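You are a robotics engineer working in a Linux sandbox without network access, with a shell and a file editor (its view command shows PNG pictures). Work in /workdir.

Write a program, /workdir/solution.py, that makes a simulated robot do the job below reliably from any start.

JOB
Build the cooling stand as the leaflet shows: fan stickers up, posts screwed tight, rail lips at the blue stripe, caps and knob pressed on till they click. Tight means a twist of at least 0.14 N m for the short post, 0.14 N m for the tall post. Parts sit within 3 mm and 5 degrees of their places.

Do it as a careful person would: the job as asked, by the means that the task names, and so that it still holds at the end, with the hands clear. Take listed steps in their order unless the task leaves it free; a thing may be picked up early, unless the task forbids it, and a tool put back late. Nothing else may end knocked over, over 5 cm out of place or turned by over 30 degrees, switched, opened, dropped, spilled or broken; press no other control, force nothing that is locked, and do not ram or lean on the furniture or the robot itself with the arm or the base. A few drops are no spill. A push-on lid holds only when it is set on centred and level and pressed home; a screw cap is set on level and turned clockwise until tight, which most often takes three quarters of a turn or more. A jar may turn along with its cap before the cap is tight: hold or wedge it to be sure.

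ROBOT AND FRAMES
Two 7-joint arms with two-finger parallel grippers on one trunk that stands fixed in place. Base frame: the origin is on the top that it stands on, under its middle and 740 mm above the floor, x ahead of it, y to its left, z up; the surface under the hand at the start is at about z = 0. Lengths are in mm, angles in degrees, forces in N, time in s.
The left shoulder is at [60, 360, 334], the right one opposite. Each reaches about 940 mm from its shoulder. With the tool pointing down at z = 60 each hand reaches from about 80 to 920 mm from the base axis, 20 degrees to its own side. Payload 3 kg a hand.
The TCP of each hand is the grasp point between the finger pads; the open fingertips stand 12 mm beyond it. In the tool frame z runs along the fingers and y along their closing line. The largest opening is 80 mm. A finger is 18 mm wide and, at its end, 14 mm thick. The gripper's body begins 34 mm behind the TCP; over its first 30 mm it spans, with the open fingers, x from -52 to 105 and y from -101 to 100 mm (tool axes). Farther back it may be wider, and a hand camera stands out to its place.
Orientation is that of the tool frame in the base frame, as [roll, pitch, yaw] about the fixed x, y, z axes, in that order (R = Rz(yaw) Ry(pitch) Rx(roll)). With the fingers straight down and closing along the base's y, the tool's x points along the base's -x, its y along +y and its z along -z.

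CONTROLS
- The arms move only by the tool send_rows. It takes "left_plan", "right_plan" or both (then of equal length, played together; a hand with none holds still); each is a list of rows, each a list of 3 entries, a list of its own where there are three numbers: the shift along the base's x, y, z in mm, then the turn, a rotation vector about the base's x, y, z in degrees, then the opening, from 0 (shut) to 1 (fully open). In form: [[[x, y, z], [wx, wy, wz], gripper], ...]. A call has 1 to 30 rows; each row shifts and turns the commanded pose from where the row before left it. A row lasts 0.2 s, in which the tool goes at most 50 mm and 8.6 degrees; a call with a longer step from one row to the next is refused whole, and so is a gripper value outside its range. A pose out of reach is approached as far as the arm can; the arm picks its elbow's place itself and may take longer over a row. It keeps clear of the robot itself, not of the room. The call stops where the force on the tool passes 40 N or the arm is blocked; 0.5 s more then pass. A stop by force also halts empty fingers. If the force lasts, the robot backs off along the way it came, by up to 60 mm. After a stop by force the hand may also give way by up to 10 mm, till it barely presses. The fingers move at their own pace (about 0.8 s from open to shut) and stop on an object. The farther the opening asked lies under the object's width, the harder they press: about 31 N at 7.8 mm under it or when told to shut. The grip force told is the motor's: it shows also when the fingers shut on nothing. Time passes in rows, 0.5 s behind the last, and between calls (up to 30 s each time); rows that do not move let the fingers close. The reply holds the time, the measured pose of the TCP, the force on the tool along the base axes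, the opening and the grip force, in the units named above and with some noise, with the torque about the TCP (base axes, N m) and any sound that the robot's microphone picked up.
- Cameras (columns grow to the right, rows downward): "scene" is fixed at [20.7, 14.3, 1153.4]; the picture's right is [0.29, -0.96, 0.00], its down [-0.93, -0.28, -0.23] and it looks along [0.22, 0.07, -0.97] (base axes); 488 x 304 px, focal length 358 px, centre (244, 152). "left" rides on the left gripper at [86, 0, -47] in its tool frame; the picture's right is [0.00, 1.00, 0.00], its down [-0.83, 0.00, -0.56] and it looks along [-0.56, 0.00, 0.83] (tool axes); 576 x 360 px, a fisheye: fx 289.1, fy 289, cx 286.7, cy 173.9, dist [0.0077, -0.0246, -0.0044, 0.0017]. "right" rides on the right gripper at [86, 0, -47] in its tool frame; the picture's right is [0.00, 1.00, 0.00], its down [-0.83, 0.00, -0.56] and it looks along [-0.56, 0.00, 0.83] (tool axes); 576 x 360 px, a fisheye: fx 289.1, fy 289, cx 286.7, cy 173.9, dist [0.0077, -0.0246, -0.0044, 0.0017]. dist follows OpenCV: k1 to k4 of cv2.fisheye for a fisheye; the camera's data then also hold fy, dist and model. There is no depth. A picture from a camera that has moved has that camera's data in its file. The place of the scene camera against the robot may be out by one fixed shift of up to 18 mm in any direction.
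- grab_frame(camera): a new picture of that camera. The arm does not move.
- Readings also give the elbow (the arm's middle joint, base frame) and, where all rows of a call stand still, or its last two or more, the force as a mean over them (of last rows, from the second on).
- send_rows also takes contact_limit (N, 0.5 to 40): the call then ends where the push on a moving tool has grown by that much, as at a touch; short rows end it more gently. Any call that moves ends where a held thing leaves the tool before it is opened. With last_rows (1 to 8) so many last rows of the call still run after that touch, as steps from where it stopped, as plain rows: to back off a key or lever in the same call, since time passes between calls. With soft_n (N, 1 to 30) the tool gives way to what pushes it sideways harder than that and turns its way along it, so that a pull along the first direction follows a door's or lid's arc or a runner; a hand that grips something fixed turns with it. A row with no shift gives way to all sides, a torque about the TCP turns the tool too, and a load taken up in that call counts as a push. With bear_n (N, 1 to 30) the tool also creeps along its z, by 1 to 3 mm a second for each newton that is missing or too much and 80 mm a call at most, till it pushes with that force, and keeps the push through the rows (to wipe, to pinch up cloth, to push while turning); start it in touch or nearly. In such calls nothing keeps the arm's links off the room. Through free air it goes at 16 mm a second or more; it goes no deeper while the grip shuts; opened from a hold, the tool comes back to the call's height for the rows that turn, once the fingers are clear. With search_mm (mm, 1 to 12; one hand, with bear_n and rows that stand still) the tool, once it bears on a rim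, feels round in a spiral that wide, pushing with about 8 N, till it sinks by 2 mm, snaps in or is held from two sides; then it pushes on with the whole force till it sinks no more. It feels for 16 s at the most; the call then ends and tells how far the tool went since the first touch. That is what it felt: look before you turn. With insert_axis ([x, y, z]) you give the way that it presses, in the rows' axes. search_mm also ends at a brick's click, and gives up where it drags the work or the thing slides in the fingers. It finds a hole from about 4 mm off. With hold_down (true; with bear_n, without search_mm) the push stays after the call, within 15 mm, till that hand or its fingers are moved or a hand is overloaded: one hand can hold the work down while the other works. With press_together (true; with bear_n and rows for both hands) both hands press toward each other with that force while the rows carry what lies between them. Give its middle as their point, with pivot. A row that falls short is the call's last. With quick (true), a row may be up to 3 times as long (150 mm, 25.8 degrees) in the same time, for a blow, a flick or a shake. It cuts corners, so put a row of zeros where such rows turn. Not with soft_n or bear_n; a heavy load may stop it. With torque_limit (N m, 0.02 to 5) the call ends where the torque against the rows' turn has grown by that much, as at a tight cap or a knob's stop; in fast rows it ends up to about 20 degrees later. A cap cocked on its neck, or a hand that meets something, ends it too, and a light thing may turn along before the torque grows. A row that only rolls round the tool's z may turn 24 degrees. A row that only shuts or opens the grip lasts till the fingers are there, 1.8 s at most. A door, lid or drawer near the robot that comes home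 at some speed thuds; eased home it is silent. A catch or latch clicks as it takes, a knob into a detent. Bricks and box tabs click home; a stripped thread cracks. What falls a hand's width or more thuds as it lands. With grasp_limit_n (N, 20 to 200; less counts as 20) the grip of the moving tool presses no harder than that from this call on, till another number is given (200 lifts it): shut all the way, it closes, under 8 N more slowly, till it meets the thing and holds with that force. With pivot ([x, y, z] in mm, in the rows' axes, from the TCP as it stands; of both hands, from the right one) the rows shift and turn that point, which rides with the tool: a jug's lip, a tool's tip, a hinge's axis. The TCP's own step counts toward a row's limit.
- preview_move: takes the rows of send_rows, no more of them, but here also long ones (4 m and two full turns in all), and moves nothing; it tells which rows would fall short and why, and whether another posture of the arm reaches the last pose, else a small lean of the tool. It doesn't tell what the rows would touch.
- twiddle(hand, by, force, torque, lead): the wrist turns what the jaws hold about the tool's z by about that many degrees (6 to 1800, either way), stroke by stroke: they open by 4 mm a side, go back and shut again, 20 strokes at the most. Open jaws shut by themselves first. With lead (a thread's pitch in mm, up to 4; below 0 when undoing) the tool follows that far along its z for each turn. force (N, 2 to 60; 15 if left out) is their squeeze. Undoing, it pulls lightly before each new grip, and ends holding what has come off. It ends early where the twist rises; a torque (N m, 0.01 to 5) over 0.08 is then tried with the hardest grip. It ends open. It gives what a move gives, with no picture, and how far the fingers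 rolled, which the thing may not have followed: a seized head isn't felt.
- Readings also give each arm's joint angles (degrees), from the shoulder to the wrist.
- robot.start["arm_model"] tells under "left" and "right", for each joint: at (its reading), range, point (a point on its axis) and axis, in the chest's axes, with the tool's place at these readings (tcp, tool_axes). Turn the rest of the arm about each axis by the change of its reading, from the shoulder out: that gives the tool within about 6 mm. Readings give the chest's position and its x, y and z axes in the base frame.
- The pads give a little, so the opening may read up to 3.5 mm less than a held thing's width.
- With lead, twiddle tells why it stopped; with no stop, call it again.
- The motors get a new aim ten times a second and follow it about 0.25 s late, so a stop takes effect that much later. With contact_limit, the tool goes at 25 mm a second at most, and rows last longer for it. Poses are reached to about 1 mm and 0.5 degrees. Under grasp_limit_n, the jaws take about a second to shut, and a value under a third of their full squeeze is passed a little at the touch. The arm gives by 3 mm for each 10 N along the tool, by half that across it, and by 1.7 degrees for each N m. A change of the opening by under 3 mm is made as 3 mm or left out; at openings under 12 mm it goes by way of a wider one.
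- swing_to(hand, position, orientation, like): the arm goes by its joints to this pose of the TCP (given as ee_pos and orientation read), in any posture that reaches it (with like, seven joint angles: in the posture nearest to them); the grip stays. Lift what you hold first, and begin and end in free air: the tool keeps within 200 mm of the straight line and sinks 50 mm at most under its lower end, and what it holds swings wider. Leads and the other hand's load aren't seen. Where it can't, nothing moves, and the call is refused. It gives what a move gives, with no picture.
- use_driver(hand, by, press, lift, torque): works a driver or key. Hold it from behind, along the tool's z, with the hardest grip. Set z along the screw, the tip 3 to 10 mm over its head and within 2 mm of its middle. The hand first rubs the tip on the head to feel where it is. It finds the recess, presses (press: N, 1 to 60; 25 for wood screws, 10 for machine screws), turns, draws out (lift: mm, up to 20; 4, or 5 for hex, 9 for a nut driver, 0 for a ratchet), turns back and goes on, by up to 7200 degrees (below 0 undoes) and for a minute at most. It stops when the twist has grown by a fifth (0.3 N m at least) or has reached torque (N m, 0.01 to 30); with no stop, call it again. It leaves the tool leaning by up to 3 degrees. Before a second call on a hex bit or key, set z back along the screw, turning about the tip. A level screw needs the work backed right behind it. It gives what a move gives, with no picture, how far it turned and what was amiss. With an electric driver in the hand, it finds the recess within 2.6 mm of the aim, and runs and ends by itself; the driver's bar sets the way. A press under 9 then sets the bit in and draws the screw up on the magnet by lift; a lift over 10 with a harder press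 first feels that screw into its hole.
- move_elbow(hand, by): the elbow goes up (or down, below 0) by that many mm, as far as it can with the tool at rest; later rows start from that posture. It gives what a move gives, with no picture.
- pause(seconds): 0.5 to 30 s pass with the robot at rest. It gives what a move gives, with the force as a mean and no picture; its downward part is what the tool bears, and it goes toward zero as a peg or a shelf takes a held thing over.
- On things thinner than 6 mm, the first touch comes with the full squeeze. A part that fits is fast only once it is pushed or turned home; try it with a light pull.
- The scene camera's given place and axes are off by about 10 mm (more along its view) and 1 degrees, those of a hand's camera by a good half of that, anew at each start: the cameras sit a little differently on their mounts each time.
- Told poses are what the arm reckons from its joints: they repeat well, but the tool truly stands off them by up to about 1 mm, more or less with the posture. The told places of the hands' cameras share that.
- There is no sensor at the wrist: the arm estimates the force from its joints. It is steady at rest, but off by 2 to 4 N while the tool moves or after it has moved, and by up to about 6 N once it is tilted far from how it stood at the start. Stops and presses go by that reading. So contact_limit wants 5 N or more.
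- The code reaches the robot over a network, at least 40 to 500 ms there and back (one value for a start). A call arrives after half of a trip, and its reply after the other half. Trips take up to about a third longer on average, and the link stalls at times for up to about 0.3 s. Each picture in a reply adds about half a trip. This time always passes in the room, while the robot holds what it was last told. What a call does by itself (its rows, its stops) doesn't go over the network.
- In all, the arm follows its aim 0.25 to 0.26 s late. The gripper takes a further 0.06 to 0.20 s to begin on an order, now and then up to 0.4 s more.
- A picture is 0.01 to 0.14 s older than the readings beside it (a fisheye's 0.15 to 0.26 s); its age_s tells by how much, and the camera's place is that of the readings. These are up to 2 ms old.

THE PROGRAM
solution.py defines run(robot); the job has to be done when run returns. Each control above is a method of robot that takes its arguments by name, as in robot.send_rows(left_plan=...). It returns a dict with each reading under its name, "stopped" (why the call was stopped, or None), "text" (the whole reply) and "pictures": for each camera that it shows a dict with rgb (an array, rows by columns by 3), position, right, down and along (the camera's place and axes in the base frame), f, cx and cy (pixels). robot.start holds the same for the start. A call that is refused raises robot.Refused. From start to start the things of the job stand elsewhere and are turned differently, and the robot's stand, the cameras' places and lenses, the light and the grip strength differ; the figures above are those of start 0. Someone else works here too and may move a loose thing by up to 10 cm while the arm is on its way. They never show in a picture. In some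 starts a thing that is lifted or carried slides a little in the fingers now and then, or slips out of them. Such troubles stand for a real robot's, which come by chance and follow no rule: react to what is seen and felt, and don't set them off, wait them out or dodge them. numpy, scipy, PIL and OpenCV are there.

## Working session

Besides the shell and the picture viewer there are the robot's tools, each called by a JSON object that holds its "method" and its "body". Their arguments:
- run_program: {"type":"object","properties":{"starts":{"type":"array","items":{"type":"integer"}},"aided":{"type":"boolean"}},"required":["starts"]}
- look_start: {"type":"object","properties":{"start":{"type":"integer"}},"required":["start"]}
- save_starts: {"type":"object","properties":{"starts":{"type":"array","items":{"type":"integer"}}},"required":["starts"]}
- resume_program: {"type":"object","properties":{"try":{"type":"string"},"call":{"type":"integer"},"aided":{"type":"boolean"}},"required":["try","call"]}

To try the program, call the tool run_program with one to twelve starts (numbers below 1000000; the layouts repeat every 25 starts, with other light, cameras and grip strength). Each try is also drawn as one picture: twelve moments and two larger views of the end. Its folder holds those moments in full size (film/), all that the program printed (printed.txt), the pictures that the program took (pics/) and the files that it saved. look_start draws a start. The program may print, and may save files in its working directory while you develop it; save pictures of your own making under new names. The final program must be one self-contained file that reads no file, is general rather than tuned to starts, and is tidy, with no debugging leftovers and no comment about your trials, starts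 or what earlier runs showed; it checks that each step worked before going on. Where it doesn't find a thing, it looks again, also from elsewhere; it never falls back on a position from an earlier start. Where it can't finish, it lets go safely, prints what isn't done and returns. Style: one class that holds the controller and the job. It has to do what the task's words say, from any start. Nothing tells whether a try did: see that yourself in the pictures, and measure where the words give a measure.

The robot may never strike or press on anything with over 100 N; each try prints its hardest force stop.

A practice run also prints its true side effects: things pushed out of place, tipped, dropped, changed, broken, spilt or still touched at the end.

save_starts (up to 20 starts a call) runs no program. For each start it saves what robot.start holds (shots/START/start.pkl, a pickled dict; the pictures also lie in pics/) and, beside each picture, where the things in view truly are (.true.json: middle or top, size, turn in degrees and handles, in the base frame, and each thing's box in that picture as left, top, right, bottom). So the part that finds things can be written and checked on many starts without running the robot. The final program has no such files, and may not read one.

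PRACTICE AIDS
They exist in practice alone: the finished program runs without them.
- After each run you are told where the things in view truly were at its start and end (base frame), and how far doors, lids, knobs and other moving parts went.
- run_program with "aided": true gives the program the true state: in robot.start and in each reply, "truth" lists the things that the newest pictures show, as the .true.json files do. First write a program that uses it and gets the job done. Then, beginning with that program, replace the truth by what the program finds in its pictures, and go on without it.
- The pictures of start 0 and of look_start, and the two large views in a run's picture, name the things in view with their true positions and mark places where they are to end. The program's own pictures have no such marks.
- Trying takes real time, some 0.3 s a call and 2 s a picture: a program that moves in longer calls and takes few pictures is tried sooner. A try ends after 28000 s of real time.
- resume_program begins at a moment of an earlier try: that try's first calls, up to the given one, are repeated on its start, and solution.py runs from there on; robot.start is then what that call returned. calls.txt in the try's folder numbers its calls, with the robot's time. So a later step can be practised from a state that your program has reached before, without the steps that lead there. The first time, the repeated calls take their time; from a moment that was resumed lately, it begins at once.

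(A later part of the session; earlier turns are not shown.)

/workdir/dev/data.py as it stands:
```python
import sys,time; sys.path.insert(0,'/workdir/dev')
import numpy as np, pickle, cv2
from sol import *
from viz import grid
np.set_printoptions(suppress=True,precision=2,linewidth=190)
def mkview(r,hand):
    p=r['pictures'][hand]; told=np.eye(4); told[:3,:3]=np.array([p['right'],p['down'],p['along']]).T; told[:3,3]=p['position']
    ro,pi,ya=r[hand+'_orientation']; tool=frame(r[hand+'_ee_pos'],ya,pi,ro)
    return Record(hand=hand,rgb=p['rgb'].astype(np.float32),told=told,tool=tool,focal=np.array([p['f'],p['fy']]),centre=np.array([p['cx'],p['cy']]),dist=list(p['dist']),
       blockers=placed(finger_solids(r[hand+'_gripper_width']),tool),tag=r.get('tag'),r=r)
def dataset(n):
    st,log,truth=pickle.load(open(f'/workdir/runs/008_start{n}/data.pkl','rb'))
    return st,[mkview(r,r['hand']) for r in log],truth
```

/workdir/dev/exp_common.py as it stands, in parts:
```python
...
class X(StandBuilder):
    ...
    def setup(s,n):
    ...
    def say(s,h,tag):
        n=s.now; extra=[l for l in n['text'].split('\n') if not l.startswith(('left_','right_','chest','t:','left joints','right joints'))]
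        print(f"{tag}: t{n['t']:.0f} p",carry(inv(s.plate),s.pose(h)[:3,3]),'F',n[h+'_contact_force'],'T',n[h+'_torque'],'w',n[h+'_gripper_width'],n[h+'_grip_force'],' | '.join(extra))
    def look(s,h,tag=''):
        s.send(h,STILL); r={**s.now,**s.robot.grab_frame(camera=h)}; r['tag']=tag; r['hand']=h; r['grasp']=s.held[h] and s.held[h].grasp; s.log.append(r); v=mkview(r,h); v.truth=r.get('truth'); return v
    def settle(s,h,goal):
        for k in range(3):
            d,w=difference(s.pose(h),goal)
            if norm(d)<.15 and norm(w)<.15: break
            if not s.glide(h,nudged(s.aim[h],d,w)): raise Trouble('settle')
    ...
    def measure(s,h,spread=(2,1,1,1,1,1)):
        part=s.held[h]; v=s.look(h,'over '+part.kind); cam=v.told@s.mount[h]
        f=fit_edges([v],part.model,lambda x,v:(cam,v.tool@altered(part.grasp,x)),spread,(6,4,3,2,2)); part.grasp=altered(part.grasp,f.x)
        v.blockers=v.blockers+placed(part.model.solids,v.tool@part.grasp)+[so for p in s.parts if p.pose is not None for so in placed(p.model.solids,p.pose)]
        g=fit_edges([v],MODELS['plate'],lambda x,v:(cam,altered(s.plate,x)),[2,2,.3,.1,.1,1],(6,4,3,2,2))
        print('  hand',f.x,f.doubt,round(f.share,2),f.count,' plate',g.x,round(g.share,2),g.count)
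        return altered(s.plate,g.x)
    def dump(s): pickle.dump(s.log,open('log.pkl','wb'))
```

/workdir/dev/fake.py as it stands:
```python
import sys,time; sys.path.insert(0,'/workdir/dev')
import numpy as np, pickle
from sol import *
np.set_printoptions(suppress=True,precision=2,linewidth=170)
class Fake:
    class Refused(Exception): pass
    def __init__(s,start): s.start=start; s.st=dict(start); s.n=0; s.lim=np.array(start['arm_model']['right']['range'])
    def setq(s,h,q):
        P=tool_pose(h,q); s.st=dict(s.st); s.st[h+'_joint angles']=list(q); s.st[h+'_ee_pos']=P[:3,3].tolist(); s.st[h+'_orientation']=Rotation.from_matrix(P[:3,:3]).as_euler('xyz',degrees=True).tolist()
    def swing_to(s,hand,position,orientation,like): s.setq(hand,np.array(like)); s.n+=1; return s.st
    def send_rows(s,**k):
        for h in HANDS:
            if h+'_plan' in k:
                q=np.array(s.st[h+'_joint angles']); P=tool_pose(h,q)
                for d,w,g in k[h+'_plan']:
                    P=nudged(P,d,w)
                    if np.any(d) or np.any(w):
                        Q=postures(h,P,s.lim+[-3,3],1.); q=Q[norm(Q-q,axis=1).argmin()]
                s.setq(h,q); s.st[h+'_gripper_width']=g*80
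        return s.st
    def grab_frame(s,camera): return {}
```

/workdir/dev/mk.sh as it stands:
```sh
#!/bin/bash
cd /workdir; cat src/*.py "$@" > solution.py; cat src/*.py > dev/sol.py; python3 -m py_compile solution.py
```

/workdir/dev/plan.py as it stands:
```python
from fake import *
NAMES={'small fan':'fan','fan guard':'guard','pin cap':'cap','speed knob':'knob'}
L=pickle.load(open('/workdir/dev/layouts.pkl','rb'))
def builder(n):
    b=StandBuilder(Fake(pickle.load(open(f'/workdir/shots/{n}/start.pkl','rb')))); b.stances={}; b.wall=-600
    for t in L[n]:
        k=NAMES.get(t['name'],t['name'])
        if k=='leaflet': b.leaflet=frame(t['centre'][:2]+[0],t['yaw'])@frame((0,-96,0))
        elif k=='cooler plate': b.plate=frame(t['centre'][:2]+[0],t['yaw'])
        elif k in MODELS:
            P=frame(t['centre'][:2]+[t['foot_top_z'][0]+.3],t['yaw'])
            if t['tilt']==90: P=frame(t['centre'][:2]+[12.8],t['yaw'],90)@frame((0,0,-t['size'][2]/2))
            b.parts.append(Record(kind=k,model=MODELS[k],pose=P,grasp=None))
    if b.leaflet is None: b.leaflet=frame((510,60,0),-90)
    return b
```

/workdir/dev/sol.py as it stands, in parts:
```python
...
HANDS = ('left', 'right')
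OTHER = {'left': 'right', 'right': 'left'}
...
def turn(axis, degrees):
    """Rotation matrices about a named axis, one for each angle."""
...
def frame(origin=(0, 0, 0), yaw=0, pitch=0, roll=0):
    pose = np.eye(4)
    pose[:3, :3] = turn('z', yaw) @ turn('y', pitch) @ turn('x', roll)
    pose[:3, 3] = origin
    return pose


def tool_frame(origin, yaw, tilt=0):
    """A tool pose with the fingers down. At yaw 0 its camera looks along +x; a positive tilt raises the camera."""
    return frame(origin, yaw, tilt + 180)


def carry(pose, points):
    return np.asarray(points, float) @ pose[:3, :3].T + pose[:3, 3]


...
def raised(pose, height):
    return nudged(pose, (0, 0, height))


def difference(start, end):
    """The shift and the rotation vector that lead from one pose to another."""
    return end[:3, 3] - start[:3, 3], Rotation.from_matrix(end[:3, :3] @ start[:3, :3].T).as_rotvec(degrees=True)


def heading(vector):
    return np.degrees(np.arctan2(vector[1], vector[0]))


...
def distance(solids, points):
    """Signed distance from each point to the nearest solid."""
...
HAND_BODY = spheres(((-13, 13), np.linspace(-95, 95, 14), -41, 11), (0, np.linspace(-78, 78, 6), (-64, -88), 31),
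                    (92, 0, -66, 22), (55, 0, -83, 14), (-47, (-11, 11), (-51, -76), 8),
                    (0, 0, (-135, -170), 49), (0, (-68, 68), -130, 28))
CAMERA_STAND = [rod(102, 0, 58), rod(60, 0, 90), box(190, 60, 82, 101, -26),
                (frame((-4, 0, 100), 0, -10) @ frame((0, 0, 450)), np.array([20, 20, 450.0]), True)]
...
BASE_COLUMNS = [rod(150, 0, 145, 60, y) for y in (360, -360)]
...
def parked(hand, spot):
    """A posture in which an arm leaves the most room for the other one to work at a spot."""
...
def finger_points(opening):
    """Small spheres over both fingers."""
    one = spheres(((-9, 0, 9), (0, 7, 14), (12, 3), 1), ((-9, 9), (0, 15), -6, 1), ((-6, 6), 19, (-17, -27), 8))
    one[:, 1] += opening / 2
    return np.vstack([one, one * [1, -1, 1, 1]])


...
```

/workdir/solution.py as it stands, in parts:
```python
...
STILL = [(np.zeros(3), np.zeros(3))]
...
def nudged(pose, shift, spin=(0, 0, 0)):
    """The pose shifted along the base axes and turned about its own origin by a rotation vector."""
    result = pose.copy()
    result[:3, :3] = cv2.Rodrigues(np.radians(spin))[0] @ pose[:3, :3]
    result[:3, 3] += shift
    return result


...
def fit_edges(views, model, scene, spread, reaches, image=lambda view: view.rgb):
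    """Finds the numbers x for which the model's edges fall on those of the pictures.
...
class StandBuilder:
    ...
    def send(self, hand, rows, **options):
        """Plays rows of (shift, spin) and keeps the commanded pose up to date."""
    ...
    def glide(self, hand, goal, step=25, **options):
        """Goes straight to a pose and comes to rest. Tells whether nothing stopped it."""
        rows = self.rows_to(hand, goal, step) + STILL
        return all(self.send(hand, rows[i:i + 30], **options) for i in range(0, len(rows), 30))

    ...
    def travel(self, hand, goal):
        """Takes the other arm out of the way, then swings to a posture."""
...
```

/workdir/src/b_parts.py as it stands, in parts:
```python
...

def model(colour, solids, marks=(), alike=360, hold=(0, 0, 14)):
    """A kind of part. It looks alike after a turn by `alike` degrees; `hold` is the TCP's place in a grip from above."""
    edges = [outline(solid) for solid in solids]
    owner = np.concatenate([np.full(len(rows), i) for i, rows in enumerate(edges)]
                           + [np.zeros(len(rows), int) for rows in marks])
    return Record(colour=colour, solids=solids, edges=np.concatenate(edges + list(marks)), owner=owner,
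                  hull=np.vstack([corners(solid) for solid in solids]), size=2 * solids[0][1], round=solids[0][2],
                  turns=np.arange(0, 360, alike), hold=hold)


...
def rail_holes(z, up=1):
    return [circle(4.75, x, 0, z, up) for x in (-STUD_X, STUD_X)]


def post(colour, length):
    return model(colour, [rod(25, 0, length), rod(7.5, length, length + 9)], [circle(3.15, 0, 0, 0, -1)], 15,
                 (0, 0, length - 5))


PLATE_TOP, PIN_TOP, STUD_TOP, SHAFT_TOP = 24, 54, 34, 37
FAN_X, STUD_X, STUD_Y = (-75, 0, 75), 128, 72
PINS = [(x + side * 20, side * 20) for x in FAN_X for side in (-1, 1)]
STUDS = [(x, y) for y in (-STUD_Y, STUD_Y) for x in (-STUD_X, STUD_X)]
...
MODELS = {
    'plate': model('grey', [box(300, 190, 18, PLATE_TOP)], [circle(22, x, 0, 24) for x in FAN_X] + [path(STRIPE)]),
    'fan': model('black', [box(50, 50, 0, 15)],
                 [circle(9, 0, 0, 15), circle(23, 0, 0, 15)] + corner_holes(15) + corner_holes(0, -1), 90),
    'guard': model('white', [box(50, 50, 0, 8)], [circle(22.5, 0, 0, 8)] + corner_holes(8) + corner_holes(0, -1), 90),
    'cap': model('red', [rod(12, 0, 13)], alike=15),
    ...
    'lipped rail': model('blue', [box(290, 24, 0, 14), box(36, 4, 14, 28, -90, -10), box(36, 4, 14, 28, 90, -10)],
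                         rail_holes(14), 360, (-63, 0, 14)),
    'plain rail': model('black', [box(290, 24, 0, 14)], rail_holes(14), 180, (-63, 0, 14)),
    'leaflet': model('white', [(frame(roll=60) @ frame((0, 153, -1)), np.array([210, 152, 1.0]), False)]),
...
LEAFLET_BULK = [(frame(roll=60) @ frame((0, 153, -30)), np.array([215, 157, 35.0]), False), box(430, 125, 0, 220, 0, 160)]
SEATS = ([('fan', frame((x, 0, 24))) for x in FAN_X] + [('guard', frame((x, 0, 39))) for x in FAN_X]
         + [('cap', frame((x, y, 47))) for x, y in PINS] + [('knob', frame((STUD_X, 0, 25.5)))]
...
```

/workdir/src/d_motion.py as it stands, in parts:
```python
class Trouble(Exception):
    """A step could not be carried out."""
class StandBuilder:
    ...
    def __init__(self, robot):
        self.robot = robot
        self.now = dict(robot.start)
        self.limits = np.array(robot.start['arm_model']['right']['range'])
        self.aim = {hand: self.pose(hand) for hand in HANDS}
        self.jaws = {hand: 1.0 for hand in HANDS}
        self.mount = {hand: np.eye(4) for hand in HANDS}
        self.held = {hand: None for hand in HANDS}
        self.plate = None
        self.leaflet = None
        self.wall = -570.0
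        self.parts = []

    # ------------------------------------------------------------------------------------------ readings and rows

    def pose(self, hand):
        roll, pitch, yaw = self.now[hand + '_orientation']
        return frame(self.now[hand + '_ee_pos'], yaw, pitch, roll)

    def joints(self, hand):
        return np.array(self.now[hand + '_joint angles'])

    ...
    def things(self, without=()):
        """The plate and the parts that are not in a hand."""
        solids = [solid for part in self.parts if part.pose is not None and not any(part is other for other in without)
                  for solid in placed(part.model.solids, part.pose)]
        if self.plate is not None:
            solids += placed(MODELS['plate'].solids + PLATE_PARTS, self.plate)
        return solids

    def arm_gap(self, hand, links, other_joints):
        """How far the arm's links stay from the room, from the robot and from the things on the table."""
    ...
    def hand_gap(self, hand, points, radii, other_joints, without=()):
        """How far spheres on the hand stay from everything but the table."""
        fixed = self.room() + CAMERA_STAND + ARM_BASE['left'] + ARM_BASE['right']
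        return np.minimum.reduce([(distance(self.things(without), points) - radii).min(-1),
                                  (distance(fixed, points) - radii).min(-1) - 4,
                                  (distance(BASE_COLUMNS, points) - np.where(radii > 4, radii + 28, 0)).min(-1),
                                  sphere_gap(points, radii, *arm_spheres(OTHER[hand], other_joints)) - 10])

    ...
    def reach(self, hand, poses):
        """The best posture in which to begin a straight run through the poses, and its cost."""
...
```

```bash
cd /workdir/dev; python3 - <<'E'
from data import *
for n in (1,4,11,13,14,16,22,23):
    st,V,T=dataset(n)
    from collections import Counter
    print(n,dict(Counter(t['name'] for t in T)))
st,V,T=dataset(1)
for t in T: print({k:v for k,v in t.items() if k in('name','centre','size','yaw','tilt','foot_top_z')})
print(T[0].keys())
E
tail -5 ../runs/015_start22/calls.log | cut -c1-400; ls ../runs/015_start22
```

```text
1 {'cooler plate': 1, 'small fan': 3, 'fan guard': 3, 'lipped rail': 1, 'plain rail': 1, 'pin cap': 6, 'short post': 2, 'tall post': 2, 'speed knob': 1, 'leaflet': 1}
4 {'cooler plate': 1, 'small fan': 3, 'fan guard': 3, 'lipped rail': 1, 'plain rail': 1, 'pin cap': 6, 'short post': 2, 'tall post': 1}
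11 {'cooler plate': 1, 'small fan': 3, 'fan guard': 3, 'lipped rail': 1, 'plain rail': 1, 'pin cap': 6, 'short post': 2}
13 {'cooler plate': 1, 'small fan': 3, 'fan guard': 3, 'lipped rail': 1, 'plain rail': 1, 'pin cap': 6, 'short post': 2, 'tall post': 2, 'speed knob': 1}
14 {'cooler plate': 1, 'small fan': 3, 'fan guard': 3, 'lipped rail': 1, 'plain rail': 1, 'pin cap': 6, 'short post': 2, 'tall post': 2, 'speed knob': 1, 'leaflet': 1}
16 {'cooler plate': 1, 'small fan': 3, 'fan guard': 3, 'lipped rail': 1, 'plain rail': 1, 'pin cap': 6, 'short post': 2, 'tall post': 1}
22 {'cooler plate': 1, 'small fan': 3, 'fan guard': 3, 'lipped rail': 1, 'plain rail': 1, 'pin cap': 6, 'short post': 2, 'tall post': 2}
23 {'cooler plate': 1, 'small fan': 3, 'fan guard': 3, 'lipped rail': 1, 'plain rail': 1, 'pin cap': 6, 'short post': 2, 'tall post': 2}
{'name': 'cooler plate', 'centre': [256.0, 40.0, 27.0], 'size': [300.0, 190.0, 54.0], 'yaw': 173.0, 'tilt': 0, 'foot_top_z': [0.0, 54.0]}
{'name': 'small fan', 'centre': [158.0, 265.0, 8.0], 'size': [50.0, 50.0, 15.0], 'yaw': 60.0, 'tilt': 0, 'foot_top_z': [0.0, 15.0]}
{'name': 'fan guard', 'centre': [360.0, 270.0, 16.0], 'size': [50.0, 50.0, 8.0], 'yaw': -90.0, 'tilt': 0, 'foot_top_z': [12.0, 20.0]}
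{'name': 'small fan', 'centre': [278.0, 383.0, 8.0], 'size': [50.0, 50.0, 15.0], 'yaw': -47.0, 'tilt': 0, 'foot_top_z': [0.0, 15.0]}
{'name': 'fan guard', 'centre': [358.0, 368.0, 16.0], 'size': [50.0, 50.0, 8.0], 'yaw': -88.0, 'tilt': 0, 'foot_top_z': [12.0, 20.0]}
{'name': 'fan guard', 'centre': [360.0, 440.0, 16.0], 'size': [50.0, 50.0, 8.0], 'yaw': -90.0, 'tilt': 0, 'foot_top_z': [12.0, 20.0]}
{'name': 'lipped rail', 'centre': [528.0, 346.0, 14.0], 'size': [290.0, 24.0, 28.0], 'yaw': -112.0, 'tilt': 0, 'foot_top_z': [0.0, 28.0]}
{'name': 'plain rail', 'centre': [440.0, -275.0, 7.0], 'size': [290.0, 24.0, 14.0], 'yaw': -90.0, 'tilt': 0, 'foot_top_z': [0.0, 14.0]}
{'name': 'pin cap', 'centre': [290.0, -216.0, 7.0], 'size': [12.0, 12.0, 13.0], 'yaw': -32.0, 'tilt': 0, 'foot_top_z': [0.0, 13.0]}
{'name': 'pin cap', 'centre': [325.0, -433.0, 7.0], 'size': [12.0, 12.0, 13.0], 'yaw': 15.0, 'tilt': 0, 'foot_top_z': [0.0, 13.0]}
{'name': 'short post', 'centre': [354.0, -201.0, 13.0], 'size': [25.0, 25.0, 51.0], 'yaw': -90.0, 'tilt': 90, 'foot_top_z': [0.0, 25.0]}
{'name': 'short post', 'centre': [291.0, -150.0, 26.0], 'size': [25.0, 25.0, 51.0], 'yaw': -76.0, 'tilt': 0, 'foot_top_z': [0.0, 51.0]}
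{'name': 'tall post', 'centre': [357.0, -330.0, 13.0], 'size': [25.0, 25.0, 75.0], 'yaw': 177.0, 'tilt': 90, 'foot_top_z': [0.0, 25.0]}
{'name': 'tall post', 'centre': [226.0, -411.0, 13.0], 'size': [25.0, 25.0, 75.0], 'yaw': -11.0, 'tilt': 90, 'foot_top_z': [0.0, 25.0]}
{'name': 'speed knob', 'centre': [365.0, -113.0, 8.0], 'size': [20.0, 20.0, 16.0], 'yaw': -103.0, 'tilt': 0, 'foot_top_z': [0.0, 16.0]}
{'name': 'leaflet', 'centre': [582.0, -36.0, 133.0], 'size': [420.0, 193.0, 265.0], 'yaw': -91.0, 'tilt': 0, 'foot_top_z': [0.0, 265.0]}
{'name': 'small fan', 'centre': [116.0, 515.0, 8.0], 'size': [50.0, 50.0, 15.0], 'yaw': 55.0, 'tilt': 0, 'foot_top_z': [0.0, 15.0]}
{'name': 'pin cap', 'centre': [70.0, -91.0, 7.0], 'size': [12.0, 12.0, 13.0], 'yaw': -118.0, 'tilt': 0, 'foot_top_z': [0.0, 13.0]}
{'name': 'pin cap', 'centre': [183.0, -221.0, 7.0], 'size': [12.0, 12.0, 13.0], 'yaw': -14.0, 'tilt': 0, 'foot_top_z': [0.0, 13.0]}
{'name': 'pin cap', 'centre': [221.0, -193.0, 7.0], 'size': [12.0, 12.0, 13.0], 'yaw': 92.0, 'tilt': 0, 'foot_top_z': [0.0, 13.0]}
{'name': 'pin cap', 'centre': [145.0, -267.0, 7.0], 'size': [12.0, 12.0, 13.0], 'yaw': 37.0, 'tilt': 0, 'foot_top_z': [0.0, 13.0]}
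dict_keys(['name', 'centre', 'size', 'yaw', 'tilt', 'foot_top_z'])
219 send_rows {'left_plan': (4, [0.0, 0.0, 60.0], [0.0, 0.0, 0.0], 0.28)}
     t562.2 [297.2, 10.4, 111.7] [-179.8, 30.2, -50.4] F[-0.3, 0.4, 0.4] T[-0.07, -0.26, 0.07] w22.1 g0.0 q[59, 17, -4, 130, 4, 63, -178] 
220 send_rows {'left_plan': (1, [0.0, 0.0, 0.0], [0.0, 0.0, 0.0], 0.28)}
     t563.0 [297.2, 10.4, 111.5] [-179.8, 30.2, -50.4] F[-0.4, 0.6, 0.3] T[-0.09, -0.26, 0.07] w22.1 g0.0 q[59, 17, -4, 130, 4, 63, -178] 
221 grab_frame {'camera': 'left'}
calls.log
calls.txt
film
film.png
log.pkl
pics
printed.txt
solution.py
```

```bash
cd /workdir; cp src/f_planning.py dev/old_f.py; cat > src/f_planning.py <<'E'

    # ------------------------------------------------------------------------------------------ choosing moves

    def stance(self, hand, tool, part, lift=HOVER):
        """The cost of coming straight down to a tool pose with the fingers round the part, and the posture above it."""
        key = (hand, id(part), lift, (np.round(tool, 1) + 0).tobytes())
        if key not in self.stances:
            shape = np.vstack([HAND_BODY, finger_points(part.model.size[1] + 2 * FINGER_ROOM)])
            points = np.array([carry(raised(tool, height), shape[:, :3]) for height in (0, 15, 35, lift)])
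            gap = self.hand_gap(hand, points, shape[:, 3], parked(OTHER[hand], tool[:3, 3]), [part]).min()
            shunned = any(hand == other and norm(shift) < 8 and norm(spin) < 8
                          for other, pose in self.shunned for shift, spin in [difference(pose, tool)])
            self.stances[key] = np.inf, None
            if gap > 0.5 and not shunned:
                cost, joints = self.reach(hand, [raised(tool, lift), tool])
                self.stances[key] = cost + (max(8 - gap, 0) / 3) ** 2, joints
        return self.stances[key]

    def takes(self, part, pose, tilts):
        """The ways to take hold of the part at a pose, easiest first; tilts are pairs for taking and setting down."""
        options = [Record(cost=self.stance(hand, pose @ grip, part)[0], hand=hand, grip=grip, tilt=after)
                   for before, after in tilts for grip in grips(part.model, pose, before, after) for hand in HANDS]
        return sorted((option for option in options if option.cost < np.inf), key=lambda option: option.cost)

    def seat_cost(self, part, seat, hand, grip, end):
        """The cost of seating the part at an end pose. A post needs room for a stroke as well."""
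        cost = self.stance(hand, end @ grip, part, seat.lift)[0]
        if seat.screwed and cost < np.inf:
            room = [self.stance(hand, end @ frame(yaw=-angle) @ grip, part, seat.lift)[0] for angle in STROKE]
            cost += np.sum(np.cumsum(np.array(room) > 12) > 0) if room[1] < np.inf else np.inf
        return cost

    def to_seat(self, part, pose, seat, tilts):
        """The easiest move that takes the part from a pose to its seat in one grip, or None."""
        best = Record(cost=np.inf)
        for take in self.takes(part, pose, [(tilt, tilt) for tilt in tilts]) if upright(pose) else ():
            for angle in part.model.turns if take.cost < best.cost else ():
                end = self.plate @ seat.pose @ frame(yaw=angle)
                cost = take.cost + self.seat_cost(part, seat, take.hand, take.grip, end)
                if cost < best.cost:
                    best = Record(cost=cost, hand=take.hand, grip=take.grip, end=seat.pose @ frame(yaw=angle), rest=None)
        return best if best.cost < np.inf else None

    def seat_tilts(self, part, seat):
        """The least tilts of the hand with which the seat can be served."""
        end = self.plate @ seat.pose
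        for tilts in TILTS:
            if any(self.seat_cost(part, seat, hand, grip, end) < 20
                   for tilt in tilts for grip in grips(part.model, end, tilt, tilt) for hand in HANDS):
                return tilts
        raise Trouble(f'no hand reaches the place of the {seat.kind}')

    def free_spots(self, part, seat):
        """Spots on the table for setting a part down: roomy, easy to reach and on the way to its seat."""
        here, there = middle(part.model, part.pose)[:2], (self.plate @ seat.pose)[:2, 3]
        grid = np.array([here] + list(itertools.product(range(170, 620, 30), range(-510, 511, 30))))
        points = np.c_[grid, np.full(len(grid), 10)]
        room = distance(self.things([part]) + self.room() + CAMERA_STAND, points)
        cost = (norm(grid - here, axis=1) + norm(grid - there, axis=1) + 3 * np.maximum(110 - room, 0)
                + 4 * np.maximum(230 - distance(BASE_COLUMNS, points), 0))
        spots = []
        for i in np.argsort(cost):
            if room[i] > 35 and all(norm(grid[i] - spot) > 70 for spot in spots + self.taken_spots):
                spots.append(grid[i])
        return spots[:14]

    def to_table(self, part, seat, tilts, helps):
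        """The easiest move that sets the part down on the table in a pose that helps, or None."""
        takes = list({(take.hand, take.tilt): take for take in self.takes(part, part.pose, tilts)[::-1]}.values())
        around = self.things([part]) + self.room()
        for spot in self.free_spots(part, seat) if takes else ():
            moves = []
            for take, yaw in itertools.product(takes, range(0, 360, 30)):
                tool = tool_frame((*spot, 0), yaw, take.tilt)
                rest = resting(part.model, tool @ inv(take.grip))
                tool[2, 3] = max((rest @ take.grip)[2, 3], headroom(take.tilt))
                if distance(around, carry(rest, part.model.edges[::5, 0])).min() > 20:
                    moves.append(Record(cost=take.cost + self.stance(take.hand, tool, part)[0], hand=take.hand,
                                        grip=take.grip, tool=tool, rest=rest))
            for move in sorted(moves, key=lambda move: move.cost)[:12]:
                if move.cost < 30 and helps(move.rest):
                    return move
        return None

    def next_move(self, part, seat):
        """The move that brings a part nearer to its seat: straight there, turned toward upright, or to a better spot."""
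        self.stances = {}
        tilts = self.seat_tilts(part, seat)
        level = [[(tilt, tilt) for tilt in group] for group in TILTS]

        def ready(pose):
            return self.to_seat(part, pose, seat, tilts) if upright(pose) else self.takes(part, pose, FLIPS)

        if upright(part.pose):
            attempts = [(pairs, ready) for pairs in level]
            move = ready(part.pose)
        else:
            attempts = [(FLIPS, ready), (FLIPS, lambda pose: True)] + [(pairs, ready) for pairs in level]
            move = None
        for pairs, helps in attempts + [(sum(level, []), lambda pose: norm((pose - part.pose)[:3, 3]) > 100)]:
            move = move or self.to_table(part, seat, pairs, helps)
        if move is None:
            raise Trouble(f'no hand can take the {part.kind}')
        return move
E
python3 - <<'E'
import re
p='/workdir/src/b_parts.py'; s=open(p).read()
i=s.index("SEATS = ("); j=s.index("# ------",i)
s=s[:i]+'''FINGER_ROOM, HOVER = 5, 60
TILTS = ((0,), (15, -15), (30, -30), (45,))
FLIPS = ((-30, 60), (58, -32), (45, -45))           # tilts of the hand that turn a part through a right angle
STROKE = range(15, 121, 15)


def seats():
    """The places on the plate in the leaflet's order, each with the height of what the part is threaded onto."""
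    rows = ([('fan', (x, 0, 24), PIN_TOP) for x in FAN_X] + [('guard', (x, 0, 39), PIN_TOP) for x in FAN_X]
            + [('cap', (x, y, 47), PIN_TOP) for x, y in PINS] + [('knob', (STUD_X, 0, 25.5), SHAFT_TOP)]
            + [('short post' if y < 0 else 'tall post', (x, y, 24), STUD_TOP) for x, y in STUDS]
            + [('lipped rail', (0, -STUD_Y, 66), 75), ('plain rail', (0, STUD_Y, 90), 99)])
    return [Record(kind=kind, pose=frame(spot), depth=top - spot[2], lift=max(top, PIN_TOP) - spot[2] + 30,
                   screwed='post' in kind, pressed=kind in ('cap', 'knob'), part=None, done=False)
            for kind, spot, top in rows]


def upright(pose):
    return pose[2, 2] > 0.9


def middle(model, pose):
    return (pose @ model.solids[0][0])[:3, 3]


def resting(model, pose, floor=0.0):
    """The pose lowered onto a level surface."""
    return raised(pose, floor + 0.3 - carry(pose, model.hull)[:, 2].min())


def headroom(tilt):
    """How high over a level surface the TCP of a tilted hand has to stay."""
    return np.interp(abs(tilt), (0, 15, 32, 45, 60), (13.5, 15.5, 17, 34, 60) if tilt < 0 else (13.5, 15.5, 16.5, 17, 25))


def grips(model, pose, tilt, after):
    """Tool poses in the part's frame that take it where it rests with one tilt and can set it down with another."""
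    centre, floor = middle(model, pose), carry(pose, model.hull)[:, 2].min()
    side = np.sign(after - tilt)
    if abs(pose[2, 2]) > 0.7:
        yaws = heading(pose[:, 0]) + (model.turns if len(model.turns) > 2 else np.array([0, 180]))
    else:
        yaws = heading(pose[:, 2]) + np.array([0, 180] if side == 0 else [90 + 90 * side])
    height = max(model.hold if upright(pose) else centre[2] - floor, headroom(tilt))
    tools = []
    for yaw in yaws:
        next_up = -side * turn('z', yaw)[:, 0]
        half = np.abs(next_up @ pose[:3, :3]) @ model.size / 2 if not (model.round and pose[2, 2] < -0.7) \\
            else model.size[0] / 2
        tcp = np.r_[centre[:2], floor + height] + next_up * np.clip(headroom(after) + 1 - half, 0, max(half - 1, 0))
        tools.append(inv(pose) @ tool_frame(tcp, yaw, tilt))
    return tools


'''+s[j:]
s=s.replace("hold=(0, 0, 14)):","hold=14):").replace("`hold` is the TCP's place in a grip from above","`hold` is the TCP's height in a grip from above")
s=s.replace("""15,
                 (0, 0, length - 5))""","15, length - 5)").replace("rail_holes(14), 360, (-63, 0, 14))","rail_holes(14))").replace("rail_holes(14), 180, (-63, 0, 14))","rail_holes(14), 180)")
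open(p,'w').write(s)
p='/workdir/src/d_motion.py'; s=open(p).read()
s=s.replace("        self.parts = []\n","        self.parts = []\n        self.seats = seats()\n        self.clutter = []\n        self.lens = {}\n        self.stances = {}\n        self.shunned = []\n        self.taken_spots = []\n")
s=s.replace("        return solids\n\n    def arm_gap","        return solids + self.clutter\n\n    def arm_gap")
open(p,'w').write(s)
E
cd dev; ./mk.sh; cat > t16.py <<'E'
from plan import *
shape=np.vstack([HAND_BODY,finger_points(30)])
print([(t,round((shape[:,3]-carry(tool_frame((0,0,0),0,t),shape[:,:3])[:,2]).max(),1)) for t in (-45,-32,-30,-15,0,15,30,45,58,60)])
for n in map(int,sys.argv[1:]) if len(sys.argv)>1 else range(25):
    b=builder(n); out=[]; t0=time.time()
    for seat in b.seats:
        c=[p for p in b.parts if p.kind==seat.kind and not hasattr(p,'done')]
        if not c: 
            b.parts.append(Record(kind=seat.kind,model=MODELS[seat.kind],pose=b.plate@seat.pose,done=1)); out.append('-'); continue
        p=min(c,key=lambda p:norm(p.pose[:2,3]-(b.plate@seat.pose)[:2,3])); o=seat.kind[0]+':'
        try:
          for k in range(5):
            m=b.next_move(p,seat); T=p.pose@m.grip; t=np.degrees(np.arcsin(-T[2,0]))
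            o+=f'{m.hand[0]}{m.cost:.0f}'+(f'/{t:.0f}' if abs(t)>1 else '')
            if m.rest is None: break
            p.pose=m.rest; o+='>'
        except Trouble as e: o+=f'!!{e} {p.pose[:2,3].round()}'
        p.pose=b.plate@seat.pose; p.done=1; out.append(o)
    print(n,f'{time.time()-t0:.0f}s',' '.join(out),flush=True)
E
python3 t16.py
```

```text
Traceback (most recent call last):
  File "<stdin>", line 3, in <module>
ValueError: substring not found
Traceback (most recent call last):
  File "/workdir/dev/t16.py", line 1, in <module>
    from plan import *
  File "/workdir/dev/plan.py", line 1, in <module>
    from fake import *
  File "/workdir/dev/fake.py", line 3, in <module>
    from sol import *
  File "/workdir/dev/sol.py", line 453, in <module>
    class StandBuilder:
  File "/workdir/dev/sol.py", line 696, in StandBuilder
    def stance(self, hand, tool, part, lift=HOVER):
                                            ^^^^^
NameError: name 'HOVER' is not defined. Did you mean: 'HOME'?
```

```bash
cd /workdir; python3 - <<'E'
import re
p='/workdir/src/b_parts.py'; s=open(p).read()
i=s.index("SEATS = (")
s=s[:i]+'''FINGER_ROOM, HOVER = 5, 60
TILTS = ((0,), (15, -15), (30, -30), (45,))
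FLIPS = ((-30, 60), (58, -32), (45, -45))           # tilts of the hand that turn a part through a right angle
STROKE = range(15, 121, 15)


def seats():
    """The places on the plate in the leaflet's order, each with the height of what the part is threaded onto."""
    rows = ([('fan', (x, 0, 24), PIN_TOP) for x in FAN_X] + [('guard', (x, 0, 39), PIN_TOP) for x in FAN_X]
            + [('cap', (x, y, 47), PIN_TOP) for x, y in PINS] + [('knob', (STUD_X, 0, 25.5), SHAFT_TOP)]
            + [('short post' if y < 0 else 'tall post', (x, y, 24), STUD_TOP) for x, y in STUDS]
            + [('lipped rail', (0, -STUD_Y, 66), 75), ('plain rail', (0, STUD_Y, 90), 99)])
    return [Record(kind=kind, pose=frame(spot), depth=top - spot[2], lift=max(top, PIN_TOP) - spot[2] + 30,
                   screwed='post' in kind, pressed=kind in ('cap', 'knob'), part=None, done=False)
            for kind, spot, top in rows]


def upright(pose):
    return pose[2, 2] > 0.9


def middle(model, pose):
    return (pose @ model.solids[0][0])[:3, 3]


def resting(model, pose, floor=0.0):
    """The pose lowered onto a level surface."""
    return raised(pose, floor + 0.3 - carry(pose, model.hull)[:, 2].min())


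def headroom(tilt):
    """How high over a level surface the TCP of a tilted hand has to stay."""
    return np.interp(tilt, (-45, -32, -15, 0, 15, 45, 60), (34, 17, 15.5, 13.5, 15.5, 17, 25))


def grips(model, pose, tilt, after):
    """Tool poses in the part's frame that take it where it rests with one tilt and can set it down with another."""
    centre, floor = middle(model, pose), carry(pose, model.hull)[:, 2].min()
    side = np.sign(after - tilt)
    if abs(pose[2, 2]) > 0.7:
        yaws = heading(pose[:, 0]) + (model.turns if len(model.turns) > 2 else np.array([0, 180]))
        half = model.size[0] / 2
    else:
        yaws = heading(pose[:, 2]) + np.array([0, 180] if side == 0 else [90 + 90 * side])
        half = model.size[2] / 2
    height = max(model.hold if upright(pose) else centre[2] - floor, headroom(tilt))
    toward_top = -side * np.clip(headroom(after) + 1 - half, 0, half - 1)
    return [inv(pose) @ tool_frame(np.r_[centre[:2], floor + height] + toward_top * turn('z', yaw)[:, 0], yaw, tilt)
            for yaw in yaws]


'''
s=s.replace("hold=(0, 0, 14)):","hold=14):").replace("`hold` is the TCP's place in a grip from above","`hold` is the TCP's height in a grip from above")
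s=s.replace("""15,
                 (0, 0, length - 5))""","15, length - 5)").replace("rail_holes(14), 360, (-63, 0, 14))","rail_holes(14))").replace("rail_holes(14), 180, (-63, 0, 14))","rail_holes(14), 180)")
open(p,'w').write(s)
p='/workdir/src/d_motion.py'; s=open(p).read()
s=s.replace("        self.parts = []\n","        self.parts = []\n        self.seats = seats()\n        self.clutter = []\n        self.lens = {}\n        self.stances = {}\n        self.shunned = []\n        self.taken_spots = []\n")
s=s.replace("        return solids\n\n    def arm_gap","        return solids + self.clutter\n\n    def arm_gap")
open(p,'w').write(s)
E
cd dev; ./mk.sh; timeout 550 python3 t16.py
```

```text
[(-45, np.float64(40.4)), (-32, np.float64(15.9)), (-30, np.float64(15.9)), (-15, np.float64(14.9)), (0, np.float64(13.0)), (15, np.float64(14.9)), (30, np.float64(15.9)), (45, np.float64(15.8)), (58, np.float64(20.8)), (60, np.float64(23.2))]
0 10s f:r7 f:l18 f:l16 g:r3 g:l11 g:l12 c:l10 - - - - - k:r5 s:l2/-45>r1 s:r1/-45>r7/15 t:r1/30>r1 t:r3/-45>r9 l:l10 p:r1
1 10s f:r2/30>r6 f:r8 f:l30 g:r2 g:r3 g:l9 c:l6 c:l6 c:l10 c:l7 c:!!no hand can take the cap [ 145. -267.] c:r11 k:r6 s:l1 s:r6/-45>r5 t:l2/30>l1 t:r1/-58>l3 l:l5 p:l2/-15>l1
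2 10s f:l24 f:l22 f:l21 g:l12 g:l14 g:l8 c:r7 c:r6 c:r7 - - - - s:l1>l5/30>r8/15 s:l2/-45>r2 t:!!no hand can take the tall post [ 549. -155.] t:r2/-58>l1 l:l11 p:!!no hand can take the plain rail [520. -38.]
3 9s f:r7 f:r6 f:l12 g:r2 g:r2 g:l6 c:l10 c:l8/30>l7 - - - - k:l4 s:l1/-45>r6 s:l1>r1/-45>l1 t:r7>r4/30>r5 t:!!no hand can take the tall post [ 248. -433.] l:l2 p:l1
4 12s f:r14 f:l28 f:l13 g:r3 g:l10 g:l7 c:r4/15>r10 c:r6 c:r10 c:r8 c:l11 c:l8 - s:l1>l1/-45>r9/15 s:l2/30>l3 t:l1/30>r2 - l:l8 p:l4/-15>r1
5 9s f:r6 f:r5/15>l7 - g:r2 g:r4 g:l8 c:l6 - - - - - k:l7 s:r4/-58>r1 s:l0>r1/-58>r3 t:r6/-58>l0 t:l2 l:l6 p:r1
6 7s f:r9/-45>r6 f:!!no hand can take the fan [184. 339.] f:l10 g:r2 g:r3 g:l6 c:r10 c:l8 c:l8 c:l7 - - - s:!!no hand can take the short post [ 444. -182.] s:l2/30>l1 t:l1/30>l3 - l:l4 p:r1
7 10s f:!!no hand can take the fan [181. 388.] f:l17 f:l21 g:r2 g:l10 g:l6 c:r6 - - - - - k:l4 s:r2/30>r4 s:l1>l3/-45>l2 t:l3/30>r3 t:l2>l1/30>l1 l:l8 p:r1
8 4s f:r6 f:r1/30>r7 f:r11 g:r2 g:r5 g:l7 c:l6 c:l6 c:l7 c:l6 c:l7 c:!!no hand can take the cap [ 174. -398.] - s:!!no hand can take the short post [ 221. -309.] - - - l:r1 p:r4
9 8s f:r6 f:r6 f:l12 g:r2 g:r6 g:l6 c:l7 c:r8 c:l7 c:l7 - - - s:l3 s:r4/30>l1 t:l1/30>r7 - l:l3 p:!!no hand can take the plain rail [ 556. -230.]
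10 8s f:r6 f:r2/30>r6 f:l12 g:r2 g:r2 g:l6 c:l9 c:l10 c:l8 - - - - s:l10 s:l1 t:l4>l1/-45>r6 t:r3/30>r1 l:l2 p:r3
11 5s f:l9/15>l6 f:r10 f:r1/30>l10 g:l2 g:l4 g:l6 c:!!no hand can take the cap [ 150. -301.] c:l7 c:r16 c:r14 c:r32 c:!!no hand can take the cap [ 353. -645.] - s:l1 s:r8>r3/-45>r31 - - l:!!no hand can take the lipped rail [466. 183.] p:r2
12 9s f:r2/15>r6 f:l8/15>r6 f:l22 g:r3 g:l11 g:l14 c:r6 c:r8 c:r10 c:r10 c:r10 - - s:r1/-45>r2 s:r1/-58>r9/30 - - l:l11 p:!!no hand can take the plain rail [ 515. -155.]
13 10s f:r6 f:r8 f:l13 g:r2 g:r3 g:l6 c:r9 c:l8 c:l8 c:l6 c:l6/30>l6 c:r17 k:l4 s:l9 s:r2/-45>l1 t:r5/30>l2 t:l1/30>l3 l:l4 p:r1
14 13s f:l17 f:l12/-45>r6 f:l17 g:r6/15>r2 g:l10 g:l10 c:l7 c:r8 c:l10 c:l11 c:l12 c:r12 k:r4 s:r1/-58>l1 s:l2/-45>r2 t:l1/30>l3 t:l2/-58>r6 l:l3 p:r1
15 7s f:r13 f:l7 f:!!no hand can take the fan [ 99. 232.] g:l4 g:l6 g:r4 c:l7 c:l6 c:l1/15>l6 c:l6 c:r14 c:r9/-45>r12 - s:l1>r8/30>l1 - - - l:!!no hand can take the lipped rail [448. 164.] p:r2
16 9s f:r7 f:r2/15>r9 f:r15 g:r3 g:r5 g:l6 c:l9 c:l7 c:l7 c:l3/15>l6 c:r13 c:r10/15>r15 - s:r3 s:l2/-45>l3 t:r7/-58>l2 - l:!!no hand can take the lipped rail [573. 259.] p:r3
17 6s f:r8 f:r7 f:!!no hand can take the fan [169. 293.] g:r4 g:r3 g:r2 c:l7 c:l7 c:l7 c:r10 - - - s:l6/-45>l2 s:l0 t:r7>r1/-58>r12 - l:!!no hand can take the lipped rail [436. 253.] p:r1
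18 7s f:r6 f:r6 f:l12 g:r2 g:r2 g:l6 c:r8 c:l10 c:l7 c:r10 c:r10 - - s:l3/-45>l6 s:r5/30>l1 - - l:l1/-45>r1 p:r1
19 7s f:r7 f:l15 f:l20 g:r2 g:r3 g:l6 c:l11 c:r7 c:l10 c:l12 - - - s:r4/-15 s:r1/-58>l1 t:l1/30>r8 - l:l2 p:r1
20 6s f:r8 f:r7 f:!!no hand can take the fan [188. 387.] g:r4 g:r3 g:r6 c:l6 c:l6 c:l6 c:l6 c:!!no hand can take the cap [ 172. -363.] c:r7/15>r6 - s:l1 - - - l:l1/-30>r3 p:r3
21 6s f:r9 f:r7/-45>r7 f:r6 g:l4 g:r3 g:r3 c:l6 c:l6 c:l6 c:l6 c:r15 c:!!no hand can take the cap [  87. -493.] - s:l1>r1/-58>l1 - - - l:!!no hand can take the lipped rail [462. 258.] p:r1
22 13s f:r2/15>r6 f:r7 f:l11 g:r2 g:l8 g:l6 c:r9 c:l9 c:r10 c:l7 c:l7 c:l2/30>l6 - s:l13/30>r1 s:r1/-45>l1 t:r1/-58>l3 t:l1/30>l1 l:l7 p:l1
23 13s f:r6 f:r2/30>r8 f:l11/15>r6 g:r3 g:l11 g:l11 c:r6 c:l9 c:l6/-45>r10 c:r8 c:l17 c:l13 - s:r1 s:l1/-58>r6/15 t:l5/30>l1 t:l1/-45>r7 l:l10 p:!!no hand can take the plain rail [ 534. -171.]
24 10s f:r7 f:!!no hand can take the fan [185. 378.] f:l16 g:r2 g:l10 g:l6 c:r8 c:r8 c:r10 - - - - s:r3/30>r5 s:l1/30>l2 t:l2/-45>r3 t:l1/30>l1 l:l8 p:r1
```

```bash
cd /workdir; cat > dev/exp_post.py <<'E'
def fetch(s,p,mv):
    h=mv.hand; m=p.model; w=m.size[1]+10; T=p.pose@mv.grip
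    s.grip(h,w); s.travel(h,s.stance(h,T,p)[1]); v=s.look(h,'hover '+p.kind); cam=v.told@s.mount[h]; c=middle(m,p.pose)
    sc=lambda x:frame(c+[x[0],x[1],0],x[2])@frame(-c)@p.pose
    f=fit_edges([v],m,lambda x,v:(cam,sc(x)),[2,2,0 if m.round and upright(p.pose) else 3],(8,6,4,3,2,2)); print('  part',f.x,round(f.share,2),f.count); p.pose=sc(f.x); T=p.pose@mv.grip
    s.glide(h,raised(T,25)); s.glide(h,T,step=4,contact_limit=10); s.settle(h,T); s.grip(h,0); s.say(h,'closed')
    p.grasp=inv(s.pose(h))@p.pose; p.pose=None; s.held[h]=p; s.look(h,'held '+p.kind)
    s.glide(h,raised(T,HOVER))
def setdown(s,p,mv):
    h=mv.hand; s.travel(h,s.stance(h,mv.tool,p)[1]); s.look(h,'spot '+p.kind); s.glide(h,raised(mv.tool,8)); s.glide(h,raised(mv.tool,-3),step=2,contact_limit=6); s.say(h,'table'); print('  vs plan',s.pose(h)[2,3]-mv.tool[2,3])
    s.look(h,'down '+p.kind); s.grip(h,p.model.size[1]+14); p.pose=mv.rest; s.held[h]=None; s.glide(h,raised(mv.tool,HOVER)); s.look(h,'left '+p.kind)
def bring(s,seat,off=0):
    p=[p for p in s.parts if p.kind==seat.kind and not hasattr(p,'done')][0]; print('=====',seat.kind)
    while True:
        mv=s.next_move(p,seat); fetch(s,p,mv)
        if mv.rest is None: break
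        setdown(s,p,mv)
    h=mv.hand; T=s.plate@mv.end@mv.grip; s.travel(h,s.stance(h,T,p,seat.lift)[1]); up=seat.depth+3
    s.measure(h); s.glide(h,raised(T,up)); s.plate=s.measure(h)
    T=nudged(s.plate@mv.end@inv(p.grasp),(off,0,0)); s.settle(h,raised(T,up)); s.say(h,'above'); print('  home z',T[2,3])
    s.glide(h,raised(T,-1),step=2,contact_limit=6); s.say(h,'down'); s.look(h,'down '+p.kind)
    return h,p,T
def leave(s,h,p,seat):
    s.grip(h,p.model.size[1]+10); p.pose=s.plate@seat.pose; p.done=1; s.held[h]=None; s.glide(h,raised(s.pose(h),60)); v=s.look(h,'done '+p.kind)
    print([(t['name'],t['foot_top_z'],t['yaw'],t['tilt']) for t in v.truth or [] if norm(np.array(t['centre'][:2])-p.pose[:2,3])<10 or 'plate' in t['name']])
def strokes(s,h,T,n,lim=.25):
    for k in range(n):
        for i in range(3):
            a=s.aim[h].copy(); ok=s.send(h,[(np.zeros(3),np.array([0,0,-7.5]))]*4,torque_limit=lim); s.say(h,f' turn {k}.{i}')
            if not ok: break
        if not ok:
            s.send(h,STILL*3); s.say(h,' rest'); return
        s.grip(h,35); s.glide(h,T); s.grip(h,0)
def run(robot):
    s=X(robot); s.setup(1); s.wall=-800
    try:
        seat=s.seats[12]; h,p,T=bring(s,seat); s.send(h,STILL*10,bear_n=28,insert_axis=[0,0,-1]); s.say(h,'bear'); leave(s,h,p,seat)
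        seat=s.seats[13]; h,p,T=bring(s,seat); s.now=s.robot.twiddle(hand=h,by=1080,force=20,torque=.25,lead=1.); s.aim[h]=s.pose(h); s.say(h,'twiddle'); leave(s,h,p,seat)
        seat=s.seats[14]; h,p,T=bring(s,seat); strokes(s,h,s.aim[h].copy(),8); leave(s,h,p,seat)
    finally: s.dump()
E
dev/mk.sh dev/exp_common.py dev/exp_post.py; grep -n "def measure" -A8 solution.py | head -20
```

```text
901:    def measure(s,h,spread=(2,1,1,1,1,1)):
902-        part=s.held[h]; v=s.look(h,'over '+part.kind); cam=v.told@s.mount[h]
903-        f=fit_edges([v],part.model,lambda x,v:(cam,v.tool@altered(part.grasp,x)),spread,(6,4,3,2,2)); part.grasp=altered(part.grasp,f.x)
904-        v.blockers=v.blockers+placed(part.model.solids,v.tool@part.grasp)+[so for p in s.parts if p.pose is not None for so in placed(p.model.solids,p.pose)]
905-        g=fit_edges([v],MODELS['plate'],lambda x,v:(cam,altered(s.plate,x)),[2,2,.3,.1,.1,1],(6,4,3,2,2))
906-        print('  hand',f.x,f.doubt,round(f.share,2),f.count,' plate',g.x,round(g.share,2),g.count)
907-        return altered(s.plate,g.x)
908-    def dump(s): pickle.dump(s.log,open('log.pkl','wb'))
909-def fetch(s,p,mv):
```

{"method": "run_program", "body": {"starts": [1], "aided": true}}

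```text
start 1: the program ran to its end; ended at 278 s after 159 calls; force stops 0; side effects: none; picture: runs/016_start1/film.png
truly, at the start (base frame, mm): cooler plate middle [256.0, 40.0, 27.0], turned 173.0 degrees; small fan middle [158.0, 265.0, 8.0], turned 60.0 degrees; fan guard middle [360.0, 270.0, 16.0], turned -90.0 degrees; small fan middle [278.0, 383.0, 8.0], turned -47.0 degrees; fan guard middle [358.0, 368.0, 16.0], turned -88.0 degrees; fan guard middle [360.0, 440.0, 16.0], turned -90.0 degrees; lipped rail middle [528.0, 346.0, 14.0], turned -112.0 degrees; plain rail middle [440.0, -275.0, 7.0], turned -90.0 degrees; pin cap middle [290.0, -216.0, 7.0], turned -32.0 degrees; pin cap middle [325.0, -433.0, 7.0], turned 15.0 degrees; short post middle [354.0, -201.0, 13.0], turned -90.0 degrees; short post middle [291.0, -150.0, 26.0], turned -76.0 degrees; tall post middle [357.0, -330.0, 13.0], turned 177.0 degrees; tall post middle [226.0, -411.0, 13.0], turned -11.0 degrees; speed knob middle [365.0, -113.0, 8.0], turned -103.0 degrees; leaflet middle [582.0, -36.0, 133.0], turned -91.0 degrees
truly, at the end (base frame, mm): cooler plate middle [256.0, 41.0, 27.0], turned 174.0 degrees; small fan middle [158.0, 265.0, 8.0], turned 60.0 degrees; fan guard middle [360.0, 270.0, 16.0], turned -90.0 degrees; small fan middle [278.0, 383.0, 8.0], turned -47.0 degrees; fan guard middle [358.0, 368.0, 16.0], turned -88.0 degrees; small fan middle [116.0, 515.0, 8.0], turned 55.0 degrees; fan guard middle [360.0, 440.0, 16.0], turned -90.0 degrees; lipped rail middle [528.0, 346.0, 14.0], turned -112.0 degrees; plain rail middle [440.0, -275.0, 7.0], turned -90.0 degrees; pin cap middle [70.0, -91.0, 7.0], turned -118.0 degrees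; pin cap middle [290.0, -216.0, 7.0], turned -32.0 degrees; pin cap middle [325.0, -433.0, 7.0], turned 15.0 degrees; short post middle [391.0, 99.0, 51.0], turned 100.0 degrees; short post middle [141.0, 120.0, 54.0], turned 132.0 degrees; tall post middle [357.0, -330.0, 13.0], turned 177.0 degrees; tall post middle [226.0, -411.0, 13.0], turned -11.0 degrees
8  0.26 -0.76  0.26 -0.1  -0.01] [0.34 0.2  0.33 0.38 0.85 1.  ] 0.75 88  plate [ 0.41  0.59 -0.18 -0.01  0.    0.23] 0.93 421
  hand [-0.07 -0.23 -0.19 -0.15  0.07 -0.01] [0.34 0.19 0.32 0.39 0.86 1.  ] 0.72 89  plate [ 0.71  0.53 -0.14  0.01 -0.    0.13] 0.9 314
above: t141 p [-126.92  -72.42   75.06] F [1.1, -0.9, 0.6] T [0.0, 0.03, 0.07] w 23.9 33.1 
  home z 61.59592189820173
down: t143 p [-127.78  -72.83   65.36] F [-0.4, -0.9, 0.9] T [0.14, -0.12, 0.13] w 23.9 33.0 stopped in row 7 (left hand): the force on the tool changed by as much as was asked; the commanded pose now lies on the row's line, as far along as the tool got
twiddle: t206 p [-125.93  -75.74   62.36] F [1.4, 0.0, -0.1] T [0.05, 0.1, 0.07] w 37.6 0.1 fingers rolled: 1080.0 | strokes: 7
[('cooler plate', [0.0, 54.0], 174.0, 0), ('short post', [25.0, 76.0], 101.0, 0)]
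===== short post
  part [-0.44 -0.91  0.  ] 0.7 137
closed: t233 p [-56.27 185.05  37.57] F [0.5, 1.4, -0.3] T [-0.24, 0.11, -0.05] w 23.9 33.0 
  hand [ 0.72 -1.09 -2.25  0.44 -0.14  0.  ] [0.22 0.31 0.35 0.76 0.53 1.  ] 0.77 93  plate [-0.82 -1.54 -0.48 -0.02 -0.01  0.6 ] 0.82 425
  hand [-0.44  0.11 -0.39 -0.15  0.09  0.01] [0.21 0.29 0.28 0.76 0.53 1.  ] 0.84 94  plate [-1.84 -1.41 -0.41 -0.   -0.05  0.59] 0.66 348
above: t256 p [127.23 -72.83  76.6 ] F [1.5, -0.1, -0.5] T [-0.07, 0.27, 0.07] w 23.9 33.4 
  home z 63.538090800803815
down: t257 p [126.93 -72.86  74.8 ] F [1.7, 0.5, 0.6] T [-0.19, 0.06, 0.01] w 23.9 32.8 stopped in row 3 (right hand): the force on the tool changed by as much as was asked; the commanded pose now lies on the row's line, as far along as the tool got
 turn 0.0: t259 p [127.37 -72.31  74.5 ] F [0.3, 1.6, 0.2] T [-0.14, -0.16, 0.05] w 23.9 32.7 
 turn 0.1: t261 p [127.43 -71.9   74.7 ] F [-0.3, -0.4, 0.7] T [-0.1, 0.09, 0.04] w 23.9 33.3 
 turn 0.2: t262 p [126.99 -72.45  75.3 ] F [0.2, 0.1, 0.0] T [-0.27, -0.06, -0.16] w 23.9 33.0 
 turn 1.0: t269 p [127.75 -71.17  74.9 ] F [0.5, -3.0, 0.9] T [-0.42, 0.02, -0.05] w 23.6 32.8 
 turn 1.1: t271 p [127.86 -71.25  75.2 ] F [-1.7, -0.9, 0.1] T [-0.31, 0.21, -0.19] w 23.6 32.9 
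 turn 1.2: t273 p [128.25 -71.11  75.4 ] F [0.8, 0.6, 0.0] T [-0.17, 0.14, -0.06] w 23.6 32.8 stopped in row 4 (right hand): the torque grew by the amount asked; the commanded pose is now the measured one
 rest: t274 p [128.34 -71.    75.2 ] F [0.8, 1.2, -0.4] T [-0.17, 0.14, -0.06] w 23.6 33.1 
[('cooler plate', [0.0, 54.0], 174.0, 0), ('short post', [25.0, 83.0], 132.0, 20)]
```

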